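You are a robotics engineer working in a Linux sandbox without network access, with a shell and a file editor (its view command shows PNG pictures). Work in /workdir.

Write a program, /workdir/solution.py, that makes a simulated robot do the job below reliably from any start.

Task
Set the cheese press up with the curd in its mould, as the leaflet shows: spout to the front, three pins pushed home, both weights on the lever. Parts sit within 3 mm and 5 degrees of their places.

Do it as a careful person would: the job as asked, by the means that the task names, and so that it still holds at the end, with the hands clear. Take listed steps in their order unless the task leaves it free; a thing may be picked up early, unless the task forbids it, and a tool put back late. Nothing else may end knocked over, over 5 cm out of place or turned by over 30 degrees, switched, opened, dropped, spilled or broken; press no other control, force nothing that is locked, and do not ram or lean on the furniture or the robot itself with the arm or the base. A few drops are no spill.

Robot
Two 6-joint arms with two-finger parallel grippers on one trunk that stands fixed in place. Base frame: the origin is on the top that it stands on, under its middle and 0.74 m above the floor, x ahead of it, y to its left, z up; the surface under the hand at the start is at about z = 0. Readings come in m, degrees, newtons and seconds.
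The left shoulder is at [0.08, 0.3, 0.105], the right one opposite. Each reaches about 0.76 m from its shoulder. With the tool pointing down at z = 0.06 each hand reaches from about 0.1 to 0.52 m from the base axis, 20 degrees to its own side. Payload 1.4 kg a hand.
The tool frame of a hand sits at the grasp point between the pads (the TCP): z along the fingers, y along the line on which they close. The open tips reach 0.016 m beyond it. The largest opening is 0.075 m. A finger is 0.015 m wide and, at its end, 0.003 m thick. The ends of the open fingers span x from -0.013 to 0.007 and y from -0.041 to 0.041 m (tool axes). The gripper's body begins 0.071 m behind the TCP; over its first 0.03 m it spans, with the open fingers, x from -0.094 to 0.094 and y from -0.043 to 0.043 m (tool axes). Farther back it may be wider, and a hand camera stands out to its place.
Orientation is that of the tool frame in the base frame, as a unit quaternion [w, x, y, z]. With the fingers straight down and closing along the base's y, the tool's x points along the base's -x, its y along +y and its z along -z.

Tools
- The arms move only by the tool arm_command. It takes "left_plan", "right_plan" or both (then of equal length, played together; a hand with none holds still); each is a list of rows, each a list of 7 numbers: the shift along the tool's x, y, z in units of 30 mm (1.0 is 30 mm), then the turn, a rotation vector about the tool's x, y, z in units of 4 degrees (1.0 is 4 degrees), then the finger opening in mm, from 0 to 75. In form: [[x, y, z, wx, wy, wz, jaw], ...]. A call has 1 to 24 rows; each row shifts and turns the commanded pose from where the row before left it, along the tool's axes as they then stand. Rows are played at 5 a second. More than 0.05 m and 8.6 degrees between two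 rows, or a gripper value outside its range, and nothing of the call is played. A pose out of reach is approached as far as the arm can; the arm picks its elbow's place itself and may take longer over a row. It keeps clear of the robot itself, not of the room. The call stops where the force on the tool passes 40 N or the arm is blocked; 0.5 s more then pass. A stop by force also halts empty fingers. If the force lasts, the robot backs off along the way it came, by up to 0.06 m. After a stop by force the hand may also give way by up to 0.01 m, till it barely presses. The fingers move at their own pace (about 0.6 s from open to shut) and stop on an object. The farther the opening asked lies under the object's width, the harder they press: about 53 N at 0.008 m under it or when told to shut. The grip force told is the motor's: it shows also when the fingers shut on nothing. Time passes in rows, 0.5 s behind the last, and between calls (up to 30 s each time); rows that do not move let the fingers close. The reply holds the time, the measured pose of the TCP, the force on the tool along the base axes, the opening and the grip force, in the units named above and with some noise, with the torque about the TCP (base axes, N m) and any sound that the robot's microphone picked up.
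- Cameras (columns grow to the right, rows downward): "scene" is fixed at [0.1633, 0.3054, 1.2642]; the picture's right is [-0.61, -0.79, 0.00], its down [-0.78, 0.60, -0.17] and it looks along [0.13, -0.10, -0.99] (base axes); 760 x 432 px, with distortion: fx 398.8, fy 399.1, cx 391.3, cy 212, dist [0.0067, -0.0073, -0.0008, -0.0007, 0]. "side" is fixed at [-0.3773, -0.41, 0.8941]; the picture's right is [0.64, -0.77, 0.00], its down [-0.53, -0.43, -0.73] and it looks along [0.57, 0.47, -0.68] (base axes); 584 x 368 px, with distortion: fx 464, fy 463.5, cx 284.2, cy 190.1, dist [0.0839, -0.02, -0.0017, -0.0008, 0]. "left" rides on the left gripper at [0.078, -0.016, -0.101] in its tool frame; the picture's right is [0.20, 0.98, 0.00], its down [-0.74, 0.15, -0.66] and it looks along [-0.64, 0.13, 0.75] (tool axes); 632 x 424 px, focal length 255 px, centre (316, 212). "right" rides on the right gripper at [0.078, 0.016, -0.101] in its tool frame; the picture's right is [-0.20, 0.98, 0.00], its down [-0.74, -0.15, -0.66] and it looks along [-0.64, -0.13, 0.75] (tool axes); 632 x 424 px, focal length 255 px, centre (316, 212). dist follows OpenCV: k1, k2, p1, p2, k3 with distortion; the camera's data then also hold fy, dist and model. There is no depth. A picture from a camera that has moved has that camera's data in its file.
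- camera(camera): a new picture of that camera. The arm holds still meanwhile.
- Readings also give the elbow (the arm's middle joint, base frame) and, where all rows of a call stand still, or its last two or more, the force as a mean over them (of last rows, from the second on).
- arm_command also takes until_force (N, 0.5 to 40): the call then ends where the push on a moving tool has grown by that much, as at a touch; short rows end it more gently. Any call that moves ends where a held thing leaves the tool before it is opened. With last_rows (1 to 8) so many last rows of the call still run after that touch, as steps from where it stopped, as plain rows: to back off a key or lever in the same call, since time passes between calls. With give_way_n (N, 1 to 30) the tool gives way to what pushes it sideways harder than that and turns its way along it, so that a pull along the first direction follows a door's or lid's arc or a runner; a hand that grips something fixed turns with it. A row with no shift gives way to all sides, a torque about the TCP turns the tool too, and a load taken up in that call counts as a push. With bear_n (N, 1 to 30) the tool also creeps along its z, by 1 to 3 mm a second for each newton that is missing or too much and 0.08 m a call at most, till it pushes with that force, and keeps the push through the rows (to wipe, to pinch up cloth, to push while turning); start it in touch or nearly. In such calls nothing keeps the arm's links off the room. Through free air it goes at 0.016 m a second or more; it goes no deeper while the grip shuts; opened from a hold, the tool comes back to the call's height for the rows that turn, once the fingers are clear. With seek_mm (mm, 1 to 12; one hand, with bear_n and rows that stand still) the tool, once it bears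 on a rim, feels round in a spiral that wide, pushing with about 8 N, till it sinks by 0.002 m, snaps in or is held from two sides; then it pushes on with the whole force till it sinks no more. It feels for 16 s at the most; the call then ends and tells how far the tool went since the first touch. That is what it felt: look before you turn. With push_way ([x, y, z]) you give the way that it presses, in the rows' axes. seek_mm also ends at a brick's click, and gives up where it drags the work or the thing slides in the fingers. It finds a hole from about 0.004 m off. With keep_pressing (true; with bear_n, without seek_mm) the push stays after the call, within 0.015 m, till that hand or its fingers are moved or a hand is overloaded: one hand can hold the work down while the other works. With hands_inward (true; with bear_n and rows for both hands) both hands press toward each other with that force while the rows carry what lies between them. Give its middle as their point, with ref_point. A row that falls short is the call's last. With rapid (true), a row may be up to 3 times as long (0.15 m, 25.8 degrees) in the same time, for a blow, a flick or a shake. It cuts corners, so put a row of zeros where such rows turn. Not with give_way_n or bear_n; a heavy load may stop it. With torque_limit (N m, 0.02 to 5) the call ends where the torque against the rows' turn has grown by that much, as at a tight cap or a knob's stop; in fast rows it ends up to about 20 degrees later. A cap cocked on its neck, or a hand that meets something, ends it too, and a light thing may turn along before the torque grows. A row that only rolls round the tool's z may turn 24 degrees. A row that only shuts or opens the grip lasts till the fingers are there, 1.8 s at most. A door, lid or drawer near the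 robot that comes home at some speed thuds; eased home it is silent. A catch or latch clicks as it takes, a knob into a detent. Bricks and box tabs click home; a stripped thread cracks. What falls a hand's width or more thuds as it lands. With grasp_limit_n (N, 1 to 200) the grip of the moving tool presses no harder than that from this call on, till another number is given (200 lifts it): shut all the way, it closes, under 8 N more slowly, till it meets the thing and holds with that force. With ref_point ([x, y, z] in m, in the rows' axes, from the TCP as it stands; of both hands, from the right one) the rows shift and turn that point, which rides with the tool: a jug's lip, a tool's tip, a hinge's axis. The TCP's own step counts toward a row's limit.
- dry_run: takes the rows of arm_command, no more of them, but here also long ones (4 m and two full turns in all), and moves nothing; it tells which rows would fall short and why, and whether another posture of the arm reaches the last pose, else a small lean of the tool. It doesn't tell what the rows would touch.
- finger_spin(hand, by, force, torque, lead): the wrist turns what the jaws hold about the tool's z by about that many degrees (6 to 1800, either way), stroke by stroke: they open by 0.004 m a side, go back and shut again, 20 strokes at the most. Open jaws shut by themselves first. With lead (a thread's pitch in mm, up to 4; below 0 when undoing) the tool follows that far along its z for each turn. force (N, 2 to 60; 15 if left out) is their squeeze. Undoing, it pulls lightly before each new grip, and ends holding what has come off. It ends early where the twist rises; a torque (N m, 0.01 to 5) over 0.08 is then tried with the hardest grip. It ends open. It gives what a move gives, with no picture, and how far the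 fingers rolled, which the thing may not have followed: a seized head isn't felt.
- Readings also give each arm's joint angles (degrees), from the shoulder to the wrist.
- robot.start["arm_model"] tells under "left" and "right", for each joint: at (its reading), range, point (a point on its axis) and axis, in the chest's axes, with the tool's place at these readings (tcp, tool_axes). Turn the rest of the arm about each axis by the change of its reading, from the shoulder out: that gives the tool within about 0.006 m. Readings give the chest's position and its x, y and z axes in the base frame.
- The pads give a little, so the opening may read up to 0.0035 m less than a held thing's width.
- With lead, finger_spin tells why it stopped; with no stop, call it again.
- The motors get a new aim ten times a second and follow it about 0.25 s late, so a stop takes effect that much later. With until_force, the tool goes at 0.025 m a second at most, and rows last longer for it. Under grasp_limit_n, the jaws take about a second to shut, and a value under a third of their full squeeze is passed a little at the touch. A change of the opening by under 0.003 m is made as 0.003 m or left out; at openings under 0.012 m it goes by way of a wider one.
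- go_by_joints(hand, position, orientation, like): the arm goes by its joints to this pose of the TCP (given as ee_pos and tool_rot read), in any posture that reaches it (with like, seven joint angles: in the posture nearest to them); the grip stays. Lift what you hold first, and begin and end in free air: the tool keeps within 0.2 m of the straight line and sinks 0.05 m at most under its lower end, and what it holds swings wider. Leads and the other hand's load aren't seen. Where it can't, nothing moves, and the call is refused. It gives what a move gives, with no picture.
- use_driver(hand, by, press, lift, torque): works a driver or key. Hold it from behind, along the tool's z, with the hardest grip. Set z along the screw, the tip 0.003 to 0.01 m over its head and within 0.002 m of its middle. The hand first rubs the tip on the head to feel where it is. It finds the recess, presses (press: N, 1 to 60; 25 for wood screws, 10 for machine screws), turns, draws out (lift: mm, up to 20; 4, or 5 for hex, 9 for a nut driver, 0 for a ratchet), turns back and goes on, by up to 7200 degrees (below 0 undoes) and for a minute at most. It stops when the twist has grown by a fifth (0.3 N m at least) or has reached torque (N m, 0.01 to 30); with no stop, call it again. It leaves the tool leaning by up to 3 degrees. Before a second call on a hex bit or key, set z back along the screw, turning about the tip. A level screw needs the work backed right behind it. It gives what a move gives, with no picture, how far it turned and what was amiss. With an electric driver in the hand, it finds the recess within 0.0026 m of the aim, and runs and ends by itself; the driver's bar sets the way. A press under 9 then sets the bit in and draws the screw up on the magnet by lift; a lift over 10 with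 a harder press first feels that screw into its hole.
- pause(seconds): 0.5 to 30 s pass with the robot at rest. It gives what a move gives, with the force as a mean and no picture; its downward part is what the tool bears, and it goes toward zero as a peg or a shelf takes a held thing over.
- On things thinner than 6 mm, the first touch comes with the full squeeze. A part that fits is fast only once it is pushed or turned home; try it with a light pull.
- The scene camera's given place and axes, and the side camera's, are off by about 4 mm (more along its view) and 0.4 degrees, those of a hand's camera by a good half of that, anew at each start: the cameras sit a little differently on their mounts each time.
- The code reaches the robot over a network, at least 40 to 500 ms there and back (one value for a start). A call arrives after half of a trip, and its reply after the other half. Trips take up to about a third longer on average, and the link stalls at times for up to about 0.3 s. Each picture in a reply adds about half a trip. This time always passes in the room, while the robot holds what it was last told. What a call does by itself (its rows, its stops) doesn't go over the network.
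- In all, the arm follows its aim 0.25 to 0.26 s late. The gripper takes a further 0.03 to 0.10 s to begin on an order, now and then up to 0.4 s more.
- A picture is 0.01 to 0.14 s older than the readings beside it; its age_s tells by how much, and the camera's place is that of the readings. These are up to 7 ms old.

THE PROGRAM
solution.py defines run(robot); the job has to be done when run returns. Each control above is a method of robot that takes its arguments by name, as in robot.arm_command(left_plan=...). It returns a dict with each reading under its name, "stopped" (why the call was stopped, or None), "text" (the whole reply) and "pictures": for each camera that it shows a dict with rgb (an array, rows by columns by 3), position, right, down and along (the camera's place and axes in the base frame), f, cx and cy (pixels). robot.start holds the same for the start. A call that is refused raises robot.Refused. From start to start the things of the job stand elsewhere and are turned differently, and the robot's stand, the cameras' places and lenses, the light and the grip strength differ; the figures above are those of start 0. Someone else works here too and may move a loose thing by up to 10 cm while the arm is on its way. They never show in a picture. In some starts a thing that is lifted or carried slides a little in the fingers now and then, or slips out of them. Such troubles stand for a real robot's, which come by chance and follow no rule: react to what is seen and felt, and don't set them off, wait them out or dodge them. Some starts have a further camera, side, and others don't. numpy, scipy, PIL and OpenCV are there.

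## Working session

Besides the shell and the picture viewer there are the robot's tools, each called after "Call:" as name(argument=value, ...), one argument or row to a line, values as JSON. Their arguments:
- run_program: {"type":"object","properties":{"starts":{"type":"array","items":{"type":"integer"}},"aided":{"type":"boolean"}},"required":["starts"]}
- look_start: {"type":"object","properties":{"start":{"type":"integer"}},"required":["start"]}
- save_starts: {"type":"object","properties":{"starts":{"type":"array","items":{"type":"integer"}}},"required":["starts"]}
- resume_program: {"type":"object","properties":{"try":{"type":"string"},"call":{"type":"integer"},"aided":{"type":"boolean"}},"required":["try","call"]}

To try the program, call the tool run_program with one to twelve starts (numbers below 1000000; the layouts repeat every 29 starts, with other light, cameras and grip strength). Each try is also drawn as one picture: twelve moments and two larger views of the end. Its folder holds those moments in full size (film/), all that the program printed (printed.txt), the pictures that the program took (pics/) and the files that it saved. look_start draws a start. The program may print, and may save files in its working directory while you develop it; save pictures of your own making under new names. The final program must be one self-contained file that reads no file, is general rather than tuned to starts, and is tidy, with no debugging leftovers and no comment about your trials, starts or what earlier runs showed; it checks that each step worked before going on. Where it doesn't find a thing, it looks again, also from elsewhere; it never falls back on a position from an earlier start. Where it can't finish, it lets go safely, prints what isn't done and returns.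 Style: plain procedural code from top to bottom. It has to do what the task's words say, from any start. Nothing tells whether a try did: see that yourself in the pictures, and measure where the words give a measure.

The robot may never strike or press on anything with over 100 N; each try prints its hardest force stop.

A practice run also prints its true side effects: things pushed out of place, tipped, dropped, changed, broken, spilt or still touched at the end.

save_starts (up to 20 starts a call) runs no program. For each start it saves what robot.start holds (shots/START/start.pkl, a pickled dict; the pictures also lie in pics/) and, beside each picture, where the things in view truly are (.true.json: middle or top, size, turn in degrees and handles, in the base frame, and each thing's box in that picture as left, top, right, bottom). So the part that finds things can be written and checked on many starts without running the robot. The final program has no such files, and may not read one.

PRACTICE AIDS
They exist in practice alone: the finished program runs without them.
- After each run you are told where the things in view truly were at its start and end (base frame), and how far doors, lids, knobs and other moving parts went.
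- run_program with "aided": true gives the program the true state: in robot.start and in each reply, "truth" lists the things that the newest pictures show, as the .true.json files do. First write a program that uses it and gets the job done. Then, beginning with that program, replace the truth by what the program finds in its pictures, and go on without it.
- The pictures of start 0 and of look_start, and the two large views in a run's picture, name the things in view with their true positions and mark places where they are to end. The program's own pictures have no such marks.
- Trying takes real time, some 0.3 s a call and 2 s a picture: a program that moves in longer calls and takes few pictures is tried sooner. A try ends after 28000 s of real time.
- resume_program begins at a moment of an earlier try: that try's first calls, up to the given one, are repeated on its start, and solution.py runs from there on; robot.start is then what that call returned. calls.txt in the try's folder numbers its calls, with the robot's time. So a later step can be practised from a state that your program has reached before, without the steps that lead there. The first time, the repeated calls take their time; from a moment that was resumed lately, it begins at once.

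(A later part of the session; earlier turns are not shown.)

```bash
cd /workdir && cat s/a_geom.py s/b_shape.py s/c_parts.py | cut -c1-260
```

```text
"""Sets up the cheese press: tray, mould, curd, follower, beam, two pins, plunger, lever, third pin, two weights.

Things are found by fitting their outlines to the pictures. The arms' readings are calibrated against the press,
which stands fixed, and every part is measured again in the hand before it goes into its place.
Lengths are in metres and poses are 4 x 4 matrices, unless a name or a note says otherwise.
"""
import cv2
import numpy as np
from scipy.spatial import ConvexHull
from scipy.spatial.transform import Rotation

# ---------------------------------------------------------------- poses

MM = 0.001
UP = np.array([0.0, 0.0, 1.0])


def unit(v):
    v = np.asarray(v, float)
    return v / np.maximum(np.linalg.norm(v, axis=-1, keepdims=True), 1e-12)


def pose(p=(0, 0, 0), R=None):
    p = np.asarray(p, float)
    T = np.zeros(p.shape[:-1] + (4, 4)) + np.eye(4)
    T[..., :3, 3] = p
    if R is not None:
        T[..., :3, :3] = R
    return T


def at(x, y, z):
    """A shift given in millimetres."""
    return pose(np.array([x, y, z]) * MM)


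def hinge(axis, degrees, p=(0, 0, 0)):
    a = np.radians(degrees)
    i, j = (axis + 1) % 3, (axis + 2) % 3
    T = np.zeros(np.shape(a) + (4, 4)) + pose(p)
    T[..., i, i] = T[..., j, j] = np.cos(a)
    T[..., j, i] = np.sin(a)
    T[..., i, j] = -np.sin(a)
    return T


def rx(degrees):
    return hinge(0, degrees)


def ry(degrees):
    return hinge(1, degrees)


def rz(degrees):
    return hinge(2, degrees)


def inv(T):
    return np.linalg.inv(T)


def place(T, X):
    """Points X carried by the pose, or by each of the poses, T."""
    X = np.asarray(X, float)
    return X @ np.swapaxes(T[..., :3, :3], -1, -2) + (T[..., None, :3, 3] if X.ndim > 1 else T[..., :3, 3])


def rotvec(T):
    return Rotation.from_matrix(T[..., :3, :3]).as_rotvec()


def nudged(T, twist, about=None):
    """T shifted by twist[:3] and turned by twist[3:] about a point, by default its own origin."""
    about = T[:3, 3] if about is None else about
    Q = Rotation.from_rotvec(twist[3:]).as_matrix()
    return pose(about + twist[:3] + Q @ (T[:3, 3] - about), Q @ T[:3, :3])


def offset(A, B):
    """The twist that takes B to A."""
    return np.r_[A[:3, 3] - B[:3, 3], rotvec(A @ inv(B))]


def apart(A, B):
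    """Distance and angle (degrees) between two poses."""
    d = offset(A, B)
    return np.linalg.norm(d[:3]), np.degrees(np.linalg.norm(d[3:]))


def loose(mm, degrees):
    """One-sigma twists of a pose that is uncertain in all ways."""
    return np.diag(np.r_[np.broadcast_to(mm, 3) * MM, np.radians(np.broadcast_to(degrees, 3))])


# ---------------------------------------------------------------- shapes (sizes in millimetres)
# A shape holds edge points for the cameras, convex solids that hide what is behind them,
# and blocks (upright boxes with rounded corners) that the arms keep clear of.

ANY, WOOD, RED, GREEN, BLACK, PALE, CREAM, METAL, DARK, TABLE = range(10)
OUTLINE, CREASE, NOOK, FLANK = range(4)


def shape(edges=(), solids=(), blocks=()):
    return {'edges': np.vstack([np.zeros((0, 15))] + list(edges)), 'solids': list(solids), 'blocks': list(blocks)}


def join(*shapes):
    return shape([s['edges'] for s in shapes], [b for s in shapes for b in s['solids']], [b for s in shapes for b in s['blocks']])


def shifted(form, T):
    E = form['edges'].copy()
    E[:, 0:3] = place(T, E[:, 0:3])
    for k in (3, 6, 9):
        E[:, k:k + 3] = E[:, k:k + 3] @ T[:3, :3].T
    return shape([E], [b @ inv(T) for b in form['solids']], [(T @ B, half, r) for B, half, r in form['blocks']])


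def squashed(form, axis, ratio):
    """An upright drum that is squeezed along an axis."""
    S = np.eye(3) + (ratio - 1) * np.outer(axis, axis)
    E = form['edges'].copy()
    E[:, 0:3] = E[:, 0:3] @ S
    flank = np.flatnonzero(E[:, 13] == FLANK)
    E[flank, 0:3] += np.outer((1 - ratio) * E[flank, 12] * (-1) ** flank, np.cross(UP, axis))
    E[flank, 12] *= ratio
    return shape([E], [b @ pose(R=inv(S)) for b in form['solids']], form['blocks'])


def edge_points(P, along, face1, face2, radius, sort, stuff):
    """Rows of point, direction, the two faces' normals, rounding, sort of edge and material."""
    E = np.zeros((len(P), 15))
    E[:, 0:3], E[:, 3:6], E[:, 6:9], E[:, 9:12] = P * MM, along, face1, face2
    E[:, 12], E[:, 13], E[:, 14] = radius * MM, sort, stuff
    if sort != FLANK:
        E[:, 0:3] -= radius * MM * (E[:, 6:9] + E[:, 9:12]) / (1 + np.sum(E[:, 6:9] * E[:, 9:12], 1))[:, None]
    return E


def spaced(length, step, least=2):
    n = int(np.clip(round(length / step), least, 40))
    return (np.arange(n) + 1.0) / (n + 1)


def line(a, b, face1, face2, stuff, sort=CREASE, radius=0.0):
    a, b = np.array(a, float), np.array(b, float)
    return shape([edge_points(a + spaced(np.linalg.norm(b - a), 2)[:, None] * (b - a), unit(b - a), face1, face2, radius, sort, stuff)])


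def solid(corners):
    return np.unique(ConvexHull(np.array(corners) * MM).equations.round(7), axis=0)


def block(x0, x1, y0, y1, z0, z1, radius=0.0):
    low, high = np.array([x0, y0, z0]), np.array([x1, y1, z1])
    return shape(blocks=[(at(*(low + high) / 2), np.abs(high - low) / 2 * MM, radius * MM)])


def hull(corners, stuff, sort=OUTLINE, radius=0.0):
    corners = np.array(corners, float)
    H = ConvexHull(corners)
    lines = []
    for i, (triangle, neighbours) in enumerate(zip(H.simplices, H.neighbors)):
        for k, j in enumerate(neighbours):
            if j > i and H.equations[i, :3] @ H.equations[j, :3] < 0.99999:
                lines.append(line(*corners[np.delete(triangle, k)], H.equations[i, :3], H.equations[j, :3], stuff, sort, radius))
    return join(*lines, shape(solids=[solid(corners)]))


def slab(x0, x1, y0, y1, z):
    return [(x, y, z) for x in (x0, x1) for y in (y0, y1)]


def box(x0, x1, y0, y1, z0, z1, stuff, sort=OUTLINE, radius=0.0):
    return join(hull(slab(x0, x1, y0, y1, z0) + slab(x0, x1, y0, y1, z1), stuff, sort, radius), block(x0, x1, y0, y1, z0, z1))


def circle(n):
    a = (np.arange(n) + 0.5) * 2 * np.pi / n
    return np.c_[np.cos(a), np.sin(a), 0 * a]


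def rim(r, z, up, out, stuff, sort=CREASE, radius=0.0, flare=0.0):
    """A round edge between a level face (looking up or down) and a wall (looking out or in)."""
    e = circle(int(np.clip(3 * r, 16, 72)))
    return shape([edge_points(e * r + z * UP, np.cross(UP, e), up * UP, unit(out * e - flare * UP), radius, sort, stuff)])


def drum(r, z0, z1, stuff, sort=CREASE, radius=0.0, r0=None):
    r0 = r if r0 is None else r0
    s, flare = spaced(z1 - z0 - 2 * radius, 2), (r - r0) / (z1 - z0)
    axis = np.outer(z0 + radius + s * (z1 - z0 - 2 * radius), UP)
    flanks = [edge_points(axis, way * UP, 0, 0, r0 + s * (r - r0), FLANK, stuff) for way in (1, -1)]
    body = solid(np.vstack([circle(16) * r0 + z0 * UP, circle(16) * r + z1 * UP]))
    return join(rim(r, z1, 1, 1, stuff, sort, radius, flare), rim(r0, z0, -1, 1, stuff, OUTLINE, radius, flare),
                shape(flanks, [body]), block(-r, r, -r, r, z0, z1, r))


def tube(inner, outer, z0, z1, stuff, sort=CREASE, radius=0.0):
    half = 0.2 * outer + 0.6
    stave = solid(slab(inner, outer - 0.3, -half, half, z0) + slab(inner, outer - 0.3, -half, half, z1))
    wall = dict(drum(outer, z0, z1, stuff, sort, radius), solids=[stave @ rz(turn) for turn in np.arange(16) * 22.5])
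    return join(wall, rim(inner, z1, 1, -1, stuff, CREASE, radius))


def cross_hole(half_width, y, z, r):
    return join(*[shifted(rim(r, half_width, 1, -1, WOOD), at(0, y, z) @ ry(turn)) for turn in (90, -90)])


# ---------------------------------------------------------------- the things of the job (sizes in millimetres)

POST_Y, BASE_TOP, SHOULDER, LOW_HOLE, HIGH_HOLE = 100.2, 22.0, 140.0, 152.3, 205.6
PIVOT_Y, PIVOT_Z, PEG_Y, PEG_SEAT = 114.0, 13.1, -121.1, 14.3
DOWN = pose(R=np.diag([-1.0, 1.0, -1.0]))
SPOUT = shifted(join(drum(7, 0, 28.6, METAL, OUTLINE, 1.6), rim(5.1, 28.6, 1, -1, BLACK)), at(-54, 0, 11.1) @ ry(-93))


def press_shape():
    S = [box(-67, 67, -139.6, 139.6, 0, BASE_TOP, WOOD, radius=2), cross_hole(12.5, POST_Y, HIGH_HOLE, 4.1)]
    for s in (1, -1):
        S += [box(-22.6, 22.6, s * POST_Y - 17.7, s * POST_Y + 17.7, 17, SHOULDER, WOOD, radius=1.5), cross_hole(12.5, s * POST_Y, LOW_HOLE, 4.1),
              hull(slab(7.6 * s, 12.5 * s, 88.4, 112, 138) + slab(7.6 * s, 12.5 * s, 88.4, 112, 222.3) + slab(7.6 * s, 10.7 * s, 90.2, 110.2, 225), WOOD)]
        for u in (1, -1):
            S += [shifted(drum(3.9, 20, 30.5, WOOD), at(42.9 * u, 42.9 * s, 0)), shifted(rim(3.5, 22.8, 1, 1, ANY), at(54.1 * u, 127.3 * s, 0))]
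    return join(*S, hull(slab(-12.5, 12.5, -112, -88.4, 138) + slab(-12.5, 12.5, -112, -88.4, 170.5) + slab(-10.7, 10.7, -110.2, -90.2, 173.2), WOOD),
                shape(solids=[solid(slab(-12.5, 12.5, 87, 113.4, 138) + slab(-12.5, 12.5, 87, 113.4, 191))]),
                block(-12.5, 12.5, -112, -88.4, 138, 173.2), block(-12.5, 12.5, 88.4, 112, 138, 225))


def tray_shape():
    inside = [rim(r, z, 1, out, METAL, NOOK) for r, z, out in ((52.9, 4.5, -1), (34, 4.5, -1), (34, 8.6, -1), (36.1, 8.6, 1))]
    return join(tube(52.9, 56, 3.9, 18, METAL), *inside, SPOUT, dict(drum(56, 0, 3.9, METAL), edges=np.zeros((0, 15))), block(-56, 56, -56, 56, 0, 18, 56))


def beam_shape():
    S = [box(-23, 23, -130, 130, 0, 24, WOOD, CREASE)]
    for z, up in ((24, 1), (0, -1)):
        S.append(rim(8.25, z, up, -1, WOOD))
        sides = join(line((13.6, -12.7, z), (13.6, 12.7, z), up * UP, (-1, 0, 0), WOOD), line((-13.6, 12.7, z), (13.6, 12.7, z), up * UP, (0, -1, 0), WOOD))
        S += [shifted(sides, at(0, y, 0) @ rz(turn)) for y in (POST_Y, -POST_Y) for turn in (0, 180)]
    return join(*S, cross_hole(23, POST_Y, 12, 4.1), cross_hole(23, -POST_Y, 12, 4.1))


def lever_shape():
    body = hull([(x, y, z) for x in (-7, 7) for y, z in ((136, 0), (136, 27.5), (93.7, 27.5), (-136, 10.5), (-136, 0))], WOOD, CREASE)
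    body['edges'] = body['edges'][np.sum(body['edges'][:, 6:9] * body['edges'][:, 9:12], 1) < 0.9]
    peg = join(drum(3.55, 13, 54.6, ANY, OUTLINE, 1.5), drum(12, 11.1, PEG_SEAT, ANY))
    return join(body, cross_hole(7, PIVOT_Y, PIVOT_Z, 4.15), shifted(peg, at(0, PEG_Y, 0)), *[block(-7, 7, y, y + 68, 0, z) for y, z in ((68, 27.5), (0, 25), (-68, 20), (-136, 15))])


def leaflet_shape():
    sheet = hull([(x, y, z) for y in (-212, 212) for x, z in ((-94, 0), (-92, 0), (57, 262), (59, 262))], PALE)
    return join(sheet, shifted(block(0, 40, -212, 212, 0, 303), at(-94, 0, 0) @ ry(30)), block(0, 97, -212, 212, 0, 160))


def pinches(spots, z, width, leans, frame=np.eye(4), floor=3.0, cost=0.0, best_lean=20):
    """Grips at these spots along the frame's x: closing along its y, leaning about that, with the tips above the floor.
    Each is the tool's pose, the width between the pads and a cost."""
    out = []
    for x in spots:
        for lean in leans:
            c, s = np.cos(np.radians(lean)), np.sin(np.radians(lean))
            height = max(z, floor + 5 * c + max(7 * s, -6 * s))
            out.append((frame @ at(x, 0, height) @ ry(-lean) @ DOWN @ at(0, 0, -11), width, cost + (x / 130) ** 2 + ((lean - best_lean) / 110) ** 2))
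    return out


def side_pinches(z, width, leans):
    """Grips across a round part for when it has tipped over."""
    return pinches([0], z, width, [s * lean for s in (1, -1) for lean in leans], floor=-99, best_lean=0)


def flat_pinches(spots, thickness):
    """Grips on a long part's top and bottom faces, with the tool level. They can be taken only in the air."""
    return [grip for y in spots for side in (90, -90) for roll in (90, -90)
            for grip in pinches([0], -2, thickness, range(-45, 46, 15), at(0, y, thickness / 2) @ rz(side) @ rx(roll), -99, (y / 200) ** 2, 0)]


def filling(form):
    """Balls (x, y, z, radius) that fill a shape's blocks."""
    balls = []
    for B, half, corner in form['blocks']:
        r = min(half.min(), 12 * MM)
        steps = [np.linspace(r - h, h - r, int(np.ceil((h - r) / max(r, 7 * MM) * 1.1)) + 1) for h in half]
        P = np.stack(np.meshgrid(*steps), -1).reshape(-1, 3)
        if corner:
            P[:, :2] *= np.minimum(1, (corner - r) / np.maximum(np.linalg.norm(P[:, :2], axis=1), 1e-9))[:, None]
        balls.append(np.c_[place(B, P), np.full(len(P), 1.15 * r)])
    return np.vstack(balls)


def kind(form, turns=(0,), grips=(), squeeze=200, rests=(np.eye(4),), righting=29):
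    """A sort of thing: its shape, the turns that leave it the same, its grips, how hard it may be squeezed (N),
    how it can lie, and the greatest slant from which it rights itself."""
    poses, widths, costs = (np.array([grip[k] for grip in grips], float) for k in range(3))
    return {'shape': form, 'balls': filling(form), 'turns': rz(np.array(turns, float)), 'rests': rests, 'righting': righting,
            'grips': poses, 'widths': widths, 'costs': costs, 'squeeze': squeeze}


def catalogue():
    round_, leans, steep, upright = range(0, 360, 15), range(-40, 51, 5), (-60, -50, -40, 50, 60), np.eye(4)
    by_rim = [grip for a in range(0, 360, 15) if abs(a - 90) > 35 for turn in (0, 180)
              for grip in pinches([0], 0, 3, range(-10, 41, 10), rz(a) @ at(0, 54.4, 0) @ rz(turn) @ at(-4, 0, 0), 6.5)]
    by_head = [grip for turn in (0, 180) for grip in pinches([0], 0, 16, range(-30, 36, 5), at(-27, 0, 0) @ rz(turn), -5.5, best_lean=0)]
    by_head += [(rx(roll) @ at(0, 0, 3) @ G, width, cost + 0.7) for roll in (-22, 22) for G, width, cost in by_head[::2]]
    beam_grips = pinches(range(-90, 91, 15), 10, 46, leans, rz(90), 4) + flat_pinches((-50, -25, 25, 50), 24)
    lever_grips = [grip for turn in (90, -90) for grip in pinches(range(-75, 76, 15), 11, 14, leans, rz(turn), 3)] + flat_pinches((50, 62), 25)
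    by_peg = [grip for turn in (0, 180) for grip in pinches([0], 30, 7, range(-10, 51, 5), at(0, PEG_Y, 0) @ rz(turn), cost=0.7)]
    by_mould = pinches([0], 52, 66, [*range(-10, 46, 5), *steep]) + side_pinches(42, 66, (72, 84, 96))
    by_curd = pinches([0], 45, 58, [*range(0, 41, 5), *steep]) + side_pinches(32, 58, (72, 84, 96))
    by_knob = pinches([0], 24, 28, range(-10, 46, 5)) + side_pinches(24, 28, (68, 80, 92)) + side_pinches(5, 58, range(90, 151, 15))
    by_cap = pinches([0], 63, 40, [*range(-10, 50, 5), *steep, 70, 80, -70, -80], floor=56) + side_pinches(66, 40, (90, 105))
    by_stem = side_pinches(20, 16, range(55, 146, 15)) + side_pinches(40, 16, range(70, 116, 15))
    pin = join(box(-39, -11.5, -7.9, 7.9, -7.8, 7.8, RED, CREASE, 1), shifted(drum(3.95, -13, 39, WOOD, OUTLINE, 2.5), ry(90)))
    return {
        'press': kind(press_shape()),
        'tray': kind(tray_shape(), grips=by_rim),
        'mould': kind(tube(29.5, 33, 0, 78, PALE, OUTLINE, 1.1), round_, by_mould, 20, (upright, at(-39, 0, 33) @ ry(90))),
        'curd': kind(drum(28.2, 0, 58, CREAM, OUTLINE, 4.2), round_, by_curd, 5.2, (upright, at(0, 0, 6), at(-29, 0, 28.2) @ ry(90))),
        'follower': kind(join(drum(29.1, 0, 9.8, GREEN, CREASE, 0.6), drum(13.9, 9, 34, GREEN, OUTLINE, 1.5)), round_, by_knob,
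                         rests=(upright, at(-9, 0, 29.6) @ ry(122), at(0, 0, 34) @ ry(180)), righting=57),
        'beam': kind(beam_shape(), (0, 180), beam_grips, rests=(upright, at(-12, 0, 23) @ ry(90))),
        'pin': kind(pin, grips=by_head, rests=(at(0, 0, 8),)),
        'plunger': kind(join(drum(20, 58.4, 74, WOOD, OUTLINE, 1.6), drum(7.9, 0, 62, WOOD, OUTLINE, 3)), round_, by_cap + by_stem,
                        rests=(upright, at(-40, 0, 7.1) @ ry(77.7), at(0, 0, 74) @ ry(180)), righting=0),
        'lever': kind(lever_shape(), grips=lever_grips + by_peg, rests=(upright, *[at(-13 * s, 0, 9.6) @ rx(-1.1) @ ry(90 * s) for s in (1, -1)]), righting=0),
        'weight': kind(join(drum(26, 0, 17, BLACK, OUTLINE, 0.9), rim(4.8, 17, 1, -1, BLACK)), round_, pinches([0], 0, 52, range(-10, 51, 5), floor=2.5)),
        'leaflet': kind(leaflet_shape()),
        'plunger stand': kind(box(-28, 28, -28, 28, 0, 26, DARK), (0, 90, 180, 270)),
        'curd stand': kind(drum(40, 0, 6, PALE, OUTLINE), round_),
    }


def leaflet_step(name, sort, seat, entries, way=UP, onto=None, stop=0.0, lead=3.0, through=None):
    """A part goes to its seat on the press, or on the part of an earlier step. It comes from the given way, meets
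    openings at the entries and is let go at the stop (both in mm before the seat). The arm is soft, so it presses
    the harder the farther its aim runs ahead of the part: the lead (mm) is the most that this may be."""
    return {'name': name, 'kind': sort, 'seat': seat, 'entries': entries, 'way': np.array(way, float), 'onto': onto, 'stop': stop, 'lead': lead, 'through': through}


KINDS = catalogue()
FRONT = (-1, 0, 0)
OTHER_END_UP = {'mould': at(0, 0, 78) @ ry(180), 'curd': at(0, 0, 58) @ ry(180), 'beam': at(0, 0, 24) @ ry(180)}
MEETS = {'lever': (0, PIVOT_Y, PIVOT_Z), 'pin': (25, 0, 0), 'beam': (0, 0, 12), 'tray': (-45, 0, 9)}
LEAFLET = [
    leaflet_step('tray', 'tray', at(0, 0, BASE_TOP), (9,)),
    leaflet_step('mould', 'mould', at(0, 0, 4), (4.6,), onto='tray'),
    leaflet_step('curd', 'curd', at(0, 0, 0), (78, 62), onto='mould', stop=45),
    leaflet_step('follower', 'follower', at(0, 0, 58), (20,), onto='mould', stop=2),
    leaflet_step('beam', 'beam', at(0, 0, SHOULDER), (85, 33)),
    leaflet_step('left pin', 'pin', at(-11.8, POST_Y, LOW_HOLE - SHOULDER), (50.5,), FRONT, 'beam', lead=9),
    leaflet_step('right pin', 'pin', at(-11.8, -POST_Y, LOW_HOLE - SHOULDER), (50.5,), FRONT, 'beam', lead=9),
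    leaflet_step('plunger', 'plunger', at(0, 0, -22), (46,), onto='beam', stop=1.5),
    leaflet_step('lever', 'lever', at(0, POST_Y - PIVOT_Y, HIGH_HOLE - PIVOT_Z), (32.5,), lead=5),
    leaflet_step('lever pin', 'pin', at(-1.6, POST_Y, HIGH_HOLE), (50,), FRONT, lead=9, through='lever'),
    leaflet_step('first weight', 'weight', at(0, PEG_Y, PEG_SEAT), (41,), onto='lever', stop=1.5),
    leaflet_step('second weight', 'weight', at(0, PEG_Y, PEG_SEAT + 17), (24,), onto='lever', stop=1.5),
]
```

```bash
cd /workdir && cat s/d_vision.py s/e_arm.py
```

```text
# ---------------------------------------------------------------- fitting shapes to pictures

def make_view(picture):
    U, _, V = np.linalg.svd(np.array([picture['right'], picture['down'], picture['along']], float).T)
    smooth = cv2.GaussianBlur(picture['rgb'].astype(np.float32) / 255, (0, 0), 0.6)
    return {'T': pose(picture['position'], U @ V), 'f': np.array([picture['f'], picture.get('fy', picture['f'])]),
            'c': np.array([picture['cx'], picture['cy']]) - 0.5, 'dist': np.array(picture.get('dist', np.zeros(5))),
            'lab': cv2.cvtColor(smooth, cv2.COLOR_RGB2Lab), 'size': smooth.shape[1::-1], 'arms': []}


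def pixels(view, Y):
    """Where points, given in the camera's own frame, show in its picture."""
    z = np.maximum(Y[..., 2], 1e-3)
    x, y = Y[..., 0] / z, Y[..., 1] / z
    if view['dist'].any():
        k1, k2, p1, p2, k3 = view['dist']
        r = np.minimum(x * x + y * y, 2.0)
        d = 1 + r * (k1 + r * (k2 + r * k3))
        x, y = x * d + 2 * p1 * x * y + p2 * (r + 2 * x * x), y * d + p1 * (r + 2 * y * y) + 2 * p2 * x * y
    return np.stack([x, y], -1) * view['f'] + view['c']


def hidden(eye, X, solids):
    out, D = np.zeros(len(X), bool), X - eye
    for planes in solids:
        b = D @ planes[:, :3].T
        b[np.abs(b) < 1e-9] = 1e-9
        t = -(planes[:, :3] @ eye + planes[:, 3] + 0.6 * MM) / b
        out |= np.where(b < 0, t, 0).max(1).clip(0) < np.where(b > 0, t, 1).min(1).clip(None, 1)
    return out


def contour(E, eye):
    """The edge points as the eye sees them, their outward normals, and which are outline and which a crease."""
    along, ray = E[:, 3:6], E[:, 0:3] - eye
    across = ray - along * np.sum(ray * along, -1, keepdims=True)
    distance = np.linalg.norm(across, axis=-1, keepdims=True)
    u, mean = across / distance, E[:, 6:9] + E[:, 9:12]
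    out = np.cross(along, u)
    out *= np.where(np.sum(out * mean, -1, keepdims=True) < 0, -1, 1)
    k = np.minimum(E[:, 12:13] / distance, 0.9)
    out = out * np.sqrt(1 - k * k) - u * k
    face1, face2 = np.sum(E[:, 6:9] * u, -1), np.sum(E[:, 9:12] * u, -1)
    outline = (E[:, 13] == FLANK) | ((E[:, 13] != NOOK) & (face1 * face2 < 0))
    crease = np.isin(E[:, 13], (CREASE, NOOK)) & (face1 < -0.15) & (face2 < -0.15)
    return E[:, 0:3] + E[:, 12:13] * np.where(crease[..., None], unit(mean), out), out, outline, crease


def soft(x):
    return np.clip(0.5 + x, 0, 1)


def likeness(lab, stuff):
    """How well colours suit materials, from 0 to 1. Hues are taken relative to lightness, so that shade changes little."""
    L = lab[..., 0]
    red, yellow = lab[..., 1] / (L + 16), lab[..., 2] / (L + 16)
    return np.select([stuff == WOOD, stuff == RED, stuff == GREEN, stuff == BLACK, (stuff == PALE) | (stuff == CREAM)],
                     [(soft((yellow - 0.06) / 0.07) + soft((yellow + 0.14) / 0.1)) / 2 * soft((1.3 * np.abs(yellow) + 0.1 - red) / 0.12),
                      soft((red - 0.16) / 0.12) * soft((red - 0.9 * yellow - 0.03) / 0.12),
                      soft((-red - 0.15) / 0.1), soft((32 - L) / 10) * soft((lab[..., 2] + 14) / 6) * soft((8 - lab[..., 2]) / 6),
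                      soft((L - 30) / 15) * soft((yellow + 0.27) / 0.08)], 1.0)


def visible_edges(view, camera, form, blockers, nearest=0.02):
    """The shape's edge points that a camera can see: their places, pixels, normals in the picture, and how fast they move along those."""
    E, eye, back = form['edges'], camera[:3, 3], inv(camera)
    X, out, outline, crease = contour(E, eye)
    Y = place(back, X)
    uv = pixels(view, Y)
    seen = np.flatnonzero((outline | crease) & (Y[:, 2] > nearest) & (uv > 4).all(1) & (uv < np.subtract(view['size'], 5)).all(1))
    lift = outline * (0.4 * MM + 0.42 * E[:, 12] * (E[:, 13] != FLANK))
    seen = seen[~hidden(eye, X[seen] + out[seen] * lift[seen, None], form['solids'])]
    seen = seen[np.unique(uv[seen] // 2 @ (1, 1000), return_index=True)[1]]
    seen = seen[~hidden(eye, X[seen], blockers)]
    slopes = np.stack([pixels(view, Y[seen] + 1e-5 * back[:3, k]) - uv[seen] for k in range(3)], -1) / 1e-5
    normal = unit(np.einsum('nij,nj->ni', slopes, E[seen, 3:6]))[:, ::-1] * (-1, 1)
    normal *= np.where(np.einsum('ni,nij,nj->n', normal, slopes, out[seen]) < 0, -1, 1)[:, None]
    stride = np.maximum(0.1 / Y[seen, 2:], 1)
    return {'X': X[seen], 'uv': uv[seen], 'normal': normal * stride, 'slope': np.einsum('ni,nij->nj', normal / stride, slopes),
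            'stuff': E[seen, 14:15], 'outline': outline[seen, None]}


def probe(view, camera, form, blockers, reach):
    """Colour profiles across each visible edge point of the shape, reach steps to either side.
    A step is a pixel, or more where the edge is very near the camera."""
    e = visible_edges(view, camera, form, blockers, 0.015 + 0.001 * reach)
    if len(e['X']) < 3:
        return None
    d, normal = np.arange(-2 * reach - 5, 2 * reach + 6) * 0.5, e['normal'][:, None]
    grids = [(e['uv'][:, None] + d[:, None] * normal + s * normal[..., ::-1] * (1, -1)).astype(np.float32) for s in (-1, 0, 1)]
    profile = sum(cv2.remap(view['lab'], g, None, cv2.INTER_CUBIC, borderMode=cv2.BORDER_REPLICATE) for g in grids) / 3
    step = np.linalg.norm((profile[:, 7:-3] - profile[:, 3:-7]) * (0.7, 1, 1), axis=2)
    like = np.maximum(likeness(profile[:, 1:-9], e['stuff']), likeness(profile[:, 9:-1], e['stuff']) * ~e['outline'])
    return dict(e, step=step, like=like, d=d[5:-5])


def nearest_edges(found, expected, width):
    """For each profile, the place and the strength of the best edge near the expected place."""
    g = found['step']
    mid = g[:, 1:-1]
    where = found['d'][1:-1] + 0.25 * (g[:, :-2] - g[:, 2:]) / np.minimum(g[:, :-2] - 2 * mid + g[:, 2:], -1e-6)
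    power = mid / (mid + 10) * found['like'][:, 1:-1] * ((mid >= g[:, :-2]) & (mid > g[:, 2:]) & (mid > 3))
    best = np.arange(len(g)), np.argmax(power / (1 + ((where - expected[:, None]) / width) ** 2), 1)
    return where[best], power[best]


def rough_step(found, J):
    """The step that brings most edge points onto edges, by a random search that narrows down."""
    rng = np.random.default_rng(0)
    pick = rng.permutation(len(J))[:260]
    J, g, like = J[pick], found['step'][pick], found['like'][pick]
    n, k = g.shape[1], J.shape[1]
    power = np.zeros(g.shape, np.float32)
    power[:, 1:-1] = (np.maximum(g - 2, 0) / (g + 8) * like)[:, 1:-1] * ((g[:, 1:-1] >= g[:, :-2]) & (g[:, 1:-1] > g[:, 2:]))
    root = np.linalg.cholesky(inv(J.T @ J / len(J) + np.eye(k)))
    width = max(1.5, np.sqrt(np.mean(np.sum(J * J, 1))) / 4)
    tried = np.vstack([np.zeros(k), rng.normal(size=(1500, k))])
    while True:
        S = power.copy()
        for s in range(1, min(int(3 * width), n - 1) + 1):
            fade = np.float32(np.exp(-0.28 * (s / width) ** 2))
            S[:, s:] = np.maximum(S[:, s:], power[:, :-s] * fade)
            S[:, :-s] = np.maximum(S[:, :-s], power[:, s:] * fade)
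        S[:, 0] = S[:, -1] = 0
        cells = np.clip(np.rint(2 * tried @ J.T).astype(int) + n // 2, 0, n - 1) + np.arange(len(J)) * n
        best = tried[np.argsort(0.004 * np.sum(tried ** 2, 1) - S.ravel()[cells].mean(1))[:30]]
        if width <= 1:
            return best[0]
        tried = np.vstack([best, best[rng.integers(0, 30, 600)] + rng.normal(size=(600, k)) @ root.T * width * 0.45])
        width *= 0.75


def align(views, form, blockers, about, basis, reaches):
    """The rigid move of a shape that fits it to the pictures. The basis holds its one-sigma twists about a point."""
    k = basis.shape[1]
    z = np.zeros(k)
    for reach in reaches:
        move = nudged(np.eye(4), basis @ z, about)
        back = inv(move)
        probes = [probe(view, back @ view['T'], form, [planes @ move for planes in blockers + view['arms']], reach) for view in views]
        probes = [p for p in probes if p]
        if not probes:
            return {'move': np.eye(4), 'share': 0.0, 'count': 0, 'visible': 0, 'info': np.eye(k)}
        found = dict({key: np.concatenate([p[key] for p in probes]) for key in ('X', 'slope', 'step', 'like')}, d=probes[0]['d'])
        J = np.c_[found['slope'] @ back[:3, :3], np.cross(found['X'] - about, found['slope']) @ back[:3, :3]] @ basis
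        step = rough_step(found, J) if reach > 6 else np.zeros(k)
        for width in (2.0, 1.2, 0.8, 0.8) if reach > 3 else (1.0, 0.7, 0.6, 0.6):
            where, power = nearest_edges(found, J @ step, 1.5 * width)
            miss = where - J @ step
            weight = 2 * power / (1 + (miss / width) ** 2) ** 2
            info = (J.T * weight) @ J + np.eye(k)
            step = step + np.linalg.solve(info, J.T @ (weight * miss) - z - step)
        z = z + step
    good = (np.abs(miss) < 1) & (power > 0.15)
    return {'move': nudged(np.eye(4), basis @ z, about), 'share': good.mean(), 'count': good.sum(), 'visible': len(good), 'info': info}


def finger_shape(gap):
    """The two fingers at this opening (mm) and the gripper's body, in the tool frame."""
    tip = [(6.1, 0, 14.3), (6.1, 2.55, 14.3), (-5.8, 0, 14.8), (-5.8, 2.55, 14.8)]
    knee = [(7, 0, -13), (7, 6.65, -13), (-26.6, 0, -13), (-26.6, 3, -13)]
    root = [(7, 2.4, -45.8), (7, 20.3, -45.8), (-56.8, 2.4, -45.8), (-56.8, 12, -45.8)]
    foot = [(7, 3, -68), (7, 25, -68), (7, 25, -54), (-90, 3, -68), (-90, 18, -68)]
    parts = [shape(solids=[solid(slab(-94, 6, -45, 45, -66) + slab(-94, 6, -45, 45, -200))])]
    for s in (1, -1):
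        for k, corners in enumerate((tip + knee, knee + root, root + foot)):
            part = hull((np.array(corners) + (0, gap / 2, 0)) * (1, s, 1), BLACK)
            upright = np.abs(part['edges'][:, 5]) > 0.5
            parts.append(dict(part, edges=part['edges'][(k < 2) & (upright | (part['edges'][:, 2] > 0.01))]))
    return join(*parts)


# ---------------------------------------------------------------- the arms' kinematics and their errors
# An arm's calibration: six joint offsets (degrees), the shift (mm) and tilt (degrees) of its stand,
# four joints' sag under gravity (degrees per N m), and the shift and turn of its camera on the gripper.
# What is left over at the latest sight of the press is the arm's shift, which holds until it travels on.

SIDE = {'left': 1, 'right': -1}
LOWEST = np.array([-148.0, -88, 2, -88, 2, -118])
HIGHEST = np.array([173.0, 118, 175, 88, 178, 118])
CAL_MEAN = np.r_[np.zeros(10), -0.8, 0.07, 0.08, 0.25, 0.3, np.zeros(6)]
CAL_SIGMA = np.r_[1, 1, 1.5, 3.5, 1.5, 3, 15, 12, 5, 0.5, 0.5, 0.05, 0.1, 0.15, 0.3, 0.6, 0.6, 0.6, 0.25, 0.25, 0.25]
MASSES = ((1, 1.5, (0, 0, 0.13, 1)), (2, 1.0, (0.12, 0, 0.05, 1)), (3, 0.45, (0.03, 0, -0.05, 1)), (4, 0.4, (0, 0, -0.02, 1)), (5, 0.8, (0, 0, -0.08, 1)))


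def link_frames(hand, q):
    """The frames of the six links and of the tool, as the readings tell them."""
    s = SIDE[hand]
    F = [hinge(2, -s * q[..., 0], (0.06, 0.3 * s, 0.105))]
    for T in (hinge(1, q[..., 1], (0.02, 0, 0)), hinge(1, q[..., 2] - 90, (0, 0, 0.264)), hinge(1, q[..., 3] - 90, (0.245, 0, 0.06)),
              hinge(0, s * (q[..., 4] - 90), (0, 0, -0.074)), hinge(2, s * q[..., 5]), pose((-0.044, 0, -0.1662)) @ DOWN):
        F.append(F[-1] @ T)
    return F


def solve_joints(hand, T):
    s, x, z = SIDE[hand], T[..., :3, 0], T[..., :3, 2]
    wrist = T[..., :3, 3] - 0.044 * x - 0.1662 * z - (0.06, 0.3 * s, 0.105)
    bearing = np.arctan2(wrist[..., 1], wrist[..., 0])
    c, n = np.cos(bearing), np.sin(bearing)
    pitch = np.arctan2(z[..., 0] * c + z[..., 1] * n, -z[..., 2])
    r = np.hypot(wrist[..., 0], wrist[..., 1]) - 0.02 - 0.074 * np.sin(pitch)
    h = wrist[..., 2] + 0.074 * np.cos(pitch)
    upper, fore = 0.264, np.hypot(0.245, 0.06)
    k = (r * r + h * h - upper ** 2 - fore ** 2) / (2 * upper * fore)
    bend = np.arccos(np.where(np.abs(k) < 0.995, k, np.nan))
    shoulder = np.arctan2(r, h) - np.arctan2(fore * np.sin(bend), upper + fore * k)
    elbow = bend + np.arctan2(0.06, 0.245)
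    back = -np.stack([c * np.cos(pitch), n * np.cos(pitch), np.sin(pitch)], -1)
    roll = np.arctan2(np.sum(np.cross(back, x) * z, -1), np.sum(back * x, -1))
    swing = np.arcsin(np.clip(z[..., 1] * c - z[..., 0] * n, -1, 1))
    return np.degrees(np.stack([-s * bearing, shoulder, elbow, np.pi - pitch - shoulder - elbow, np.pi / 2 + s * swing, -s * roll], -1))


def wrist_radius(q):
    """How far the wrist is out from the first joint's axis. Near that axis the hand's pose no longer settles the arm's posture."""
    shoulder, elbow, wrist = np.moveaxis(np.radians(np.cumsum(q[..., 1:4], -1)), -1, 0)
    return 0.02 + 0.264 * np.sin(shoulder) + 0.245 * np.sin(elbow) - 0.06 * np.cos(elbow) + 0.074 * np.sin(wrist)


def joint_room(q):
    """Degrees left to the nearest joint limit, the elbow's full stretch and the two gimbal locks included."""
    room = np.minimum(q - LOWEST, HIGHEST - q)
    room[..., 2] = np.minimum(room[..., 2], (q[..., 2] - 28) / 2)
    room[..., 4] -= 20
    return np.nan_to_num(np.minimum(room.min(-1), (wrist_radius(q) - 0.06) / 0.003), nan=-99.0)


def joint_errors(hand, q, cal):
    F, out = link_frames(hand, q), np.zeros(q.shape) + cal[:6]
    for j in range(1, 5):
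        axis = F[j][..., :3, 1] if j < 4 else SIDE[hand] * F[j][..., :3, 0]
        moment = sum(9.81 * mass * ((F[k] @ np.array(middle))[..., :3] - F[j][..., :3, 3]) for k, mass, middle in MASSES if k >= j)
        out[..., j] += cal[10 + j] * (moment[..., 0] * axis[..., 1] - moment[..., 1] * axis[..., 0])
    return out


def stand(arm, cal):
    return arm['shift'] @ at(*cal[6:9]) @ rx(cal[9]) @ ry(cal[10])


def true_frames(arm, q, cal=None):
    cal = arm['cal'] if cal is None else cal
    B = stand(arm, cal)
    return [B @ F for F in link_frames(arm['hand'], q + joint_errors(arm['hand'], q, cal))]


def joints_for(arm, T):
    """The joint readings at which the tool truly stands at T."""
    q = solve_joints(arm['hand'], inv(stand(arm, arm['cal'])) @ T)
    return q - joint_errors(arm['hand'], q - arm['cal'][:6], arm['cal'])


def mount(arm, cal=None):
    cal = arm['cal'] if cal is None else cal
    return nudged(arm['mount'], np.r_[cal[15:18] * MM, np.radians(cal[18:21])], np.zeros(3))


def tool(arm):
    return true_frames(arm, arm['q'])[6]


def twists(A, B, about):
    D = A @ inv(B)
    return np.concatenate([(D[..., :3, :3] @ about[..., None])[..., 0] + D[..., :3, 3] - about, rotvec(D)], -1)


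def camera_slopes(arm, q, about):
    """The hand camera's poses, and how they move with each figure of the calibration."""
    now = true_frames(arm, q)[6] @ mount(arm)
    tried = arm['cal'] + 0.01 * np.eye(len(CAL_MEAN))
    return now, np.stack([twists(true_frames(arm, q, cal)[6] @ mount(arm, cal), now, about) / 0.01 for cal in tried], -1)


def recalibrate(arm):
    """Fits the calibration to the arm's sights of the press."""
    q, seen, about, info = (np.array(column) for column in zip(*arm['sights']))
    alike = (np.abs(q[:, None] - q).max(2) < 6).sum(1)
    weight = inv(inv(info + 1e-3 * np.eye(6)) + loose(0.7, 0.15) ** 2)
    arm['shift'] = np.eye(4)
    for turn in range(3):
        now, J = camera_slopes(arm, q, about)
        miss = twists(seen, now, about)
        trust = 1 / (1 + turn * np.einsum('ni,nij,nj->n', miss, weight, miss) / 60) / alike
        JW = np.einsum('nik,nij,n->nkj', J, weight, trust)
        H = np.einsum('nkj,njl->kl', JW, J) + np.diag(CAL_SIGMA ** -2.0)
        arm['cal'] = arm['cal'] + np.linalg.solve(H, np.einsum('nkj,nj->k', JW, miss) + (CAL_MEAN - arm['cal']) / CAL_SIGMA ** 2)
    arm['spread'] = inv(H)
```

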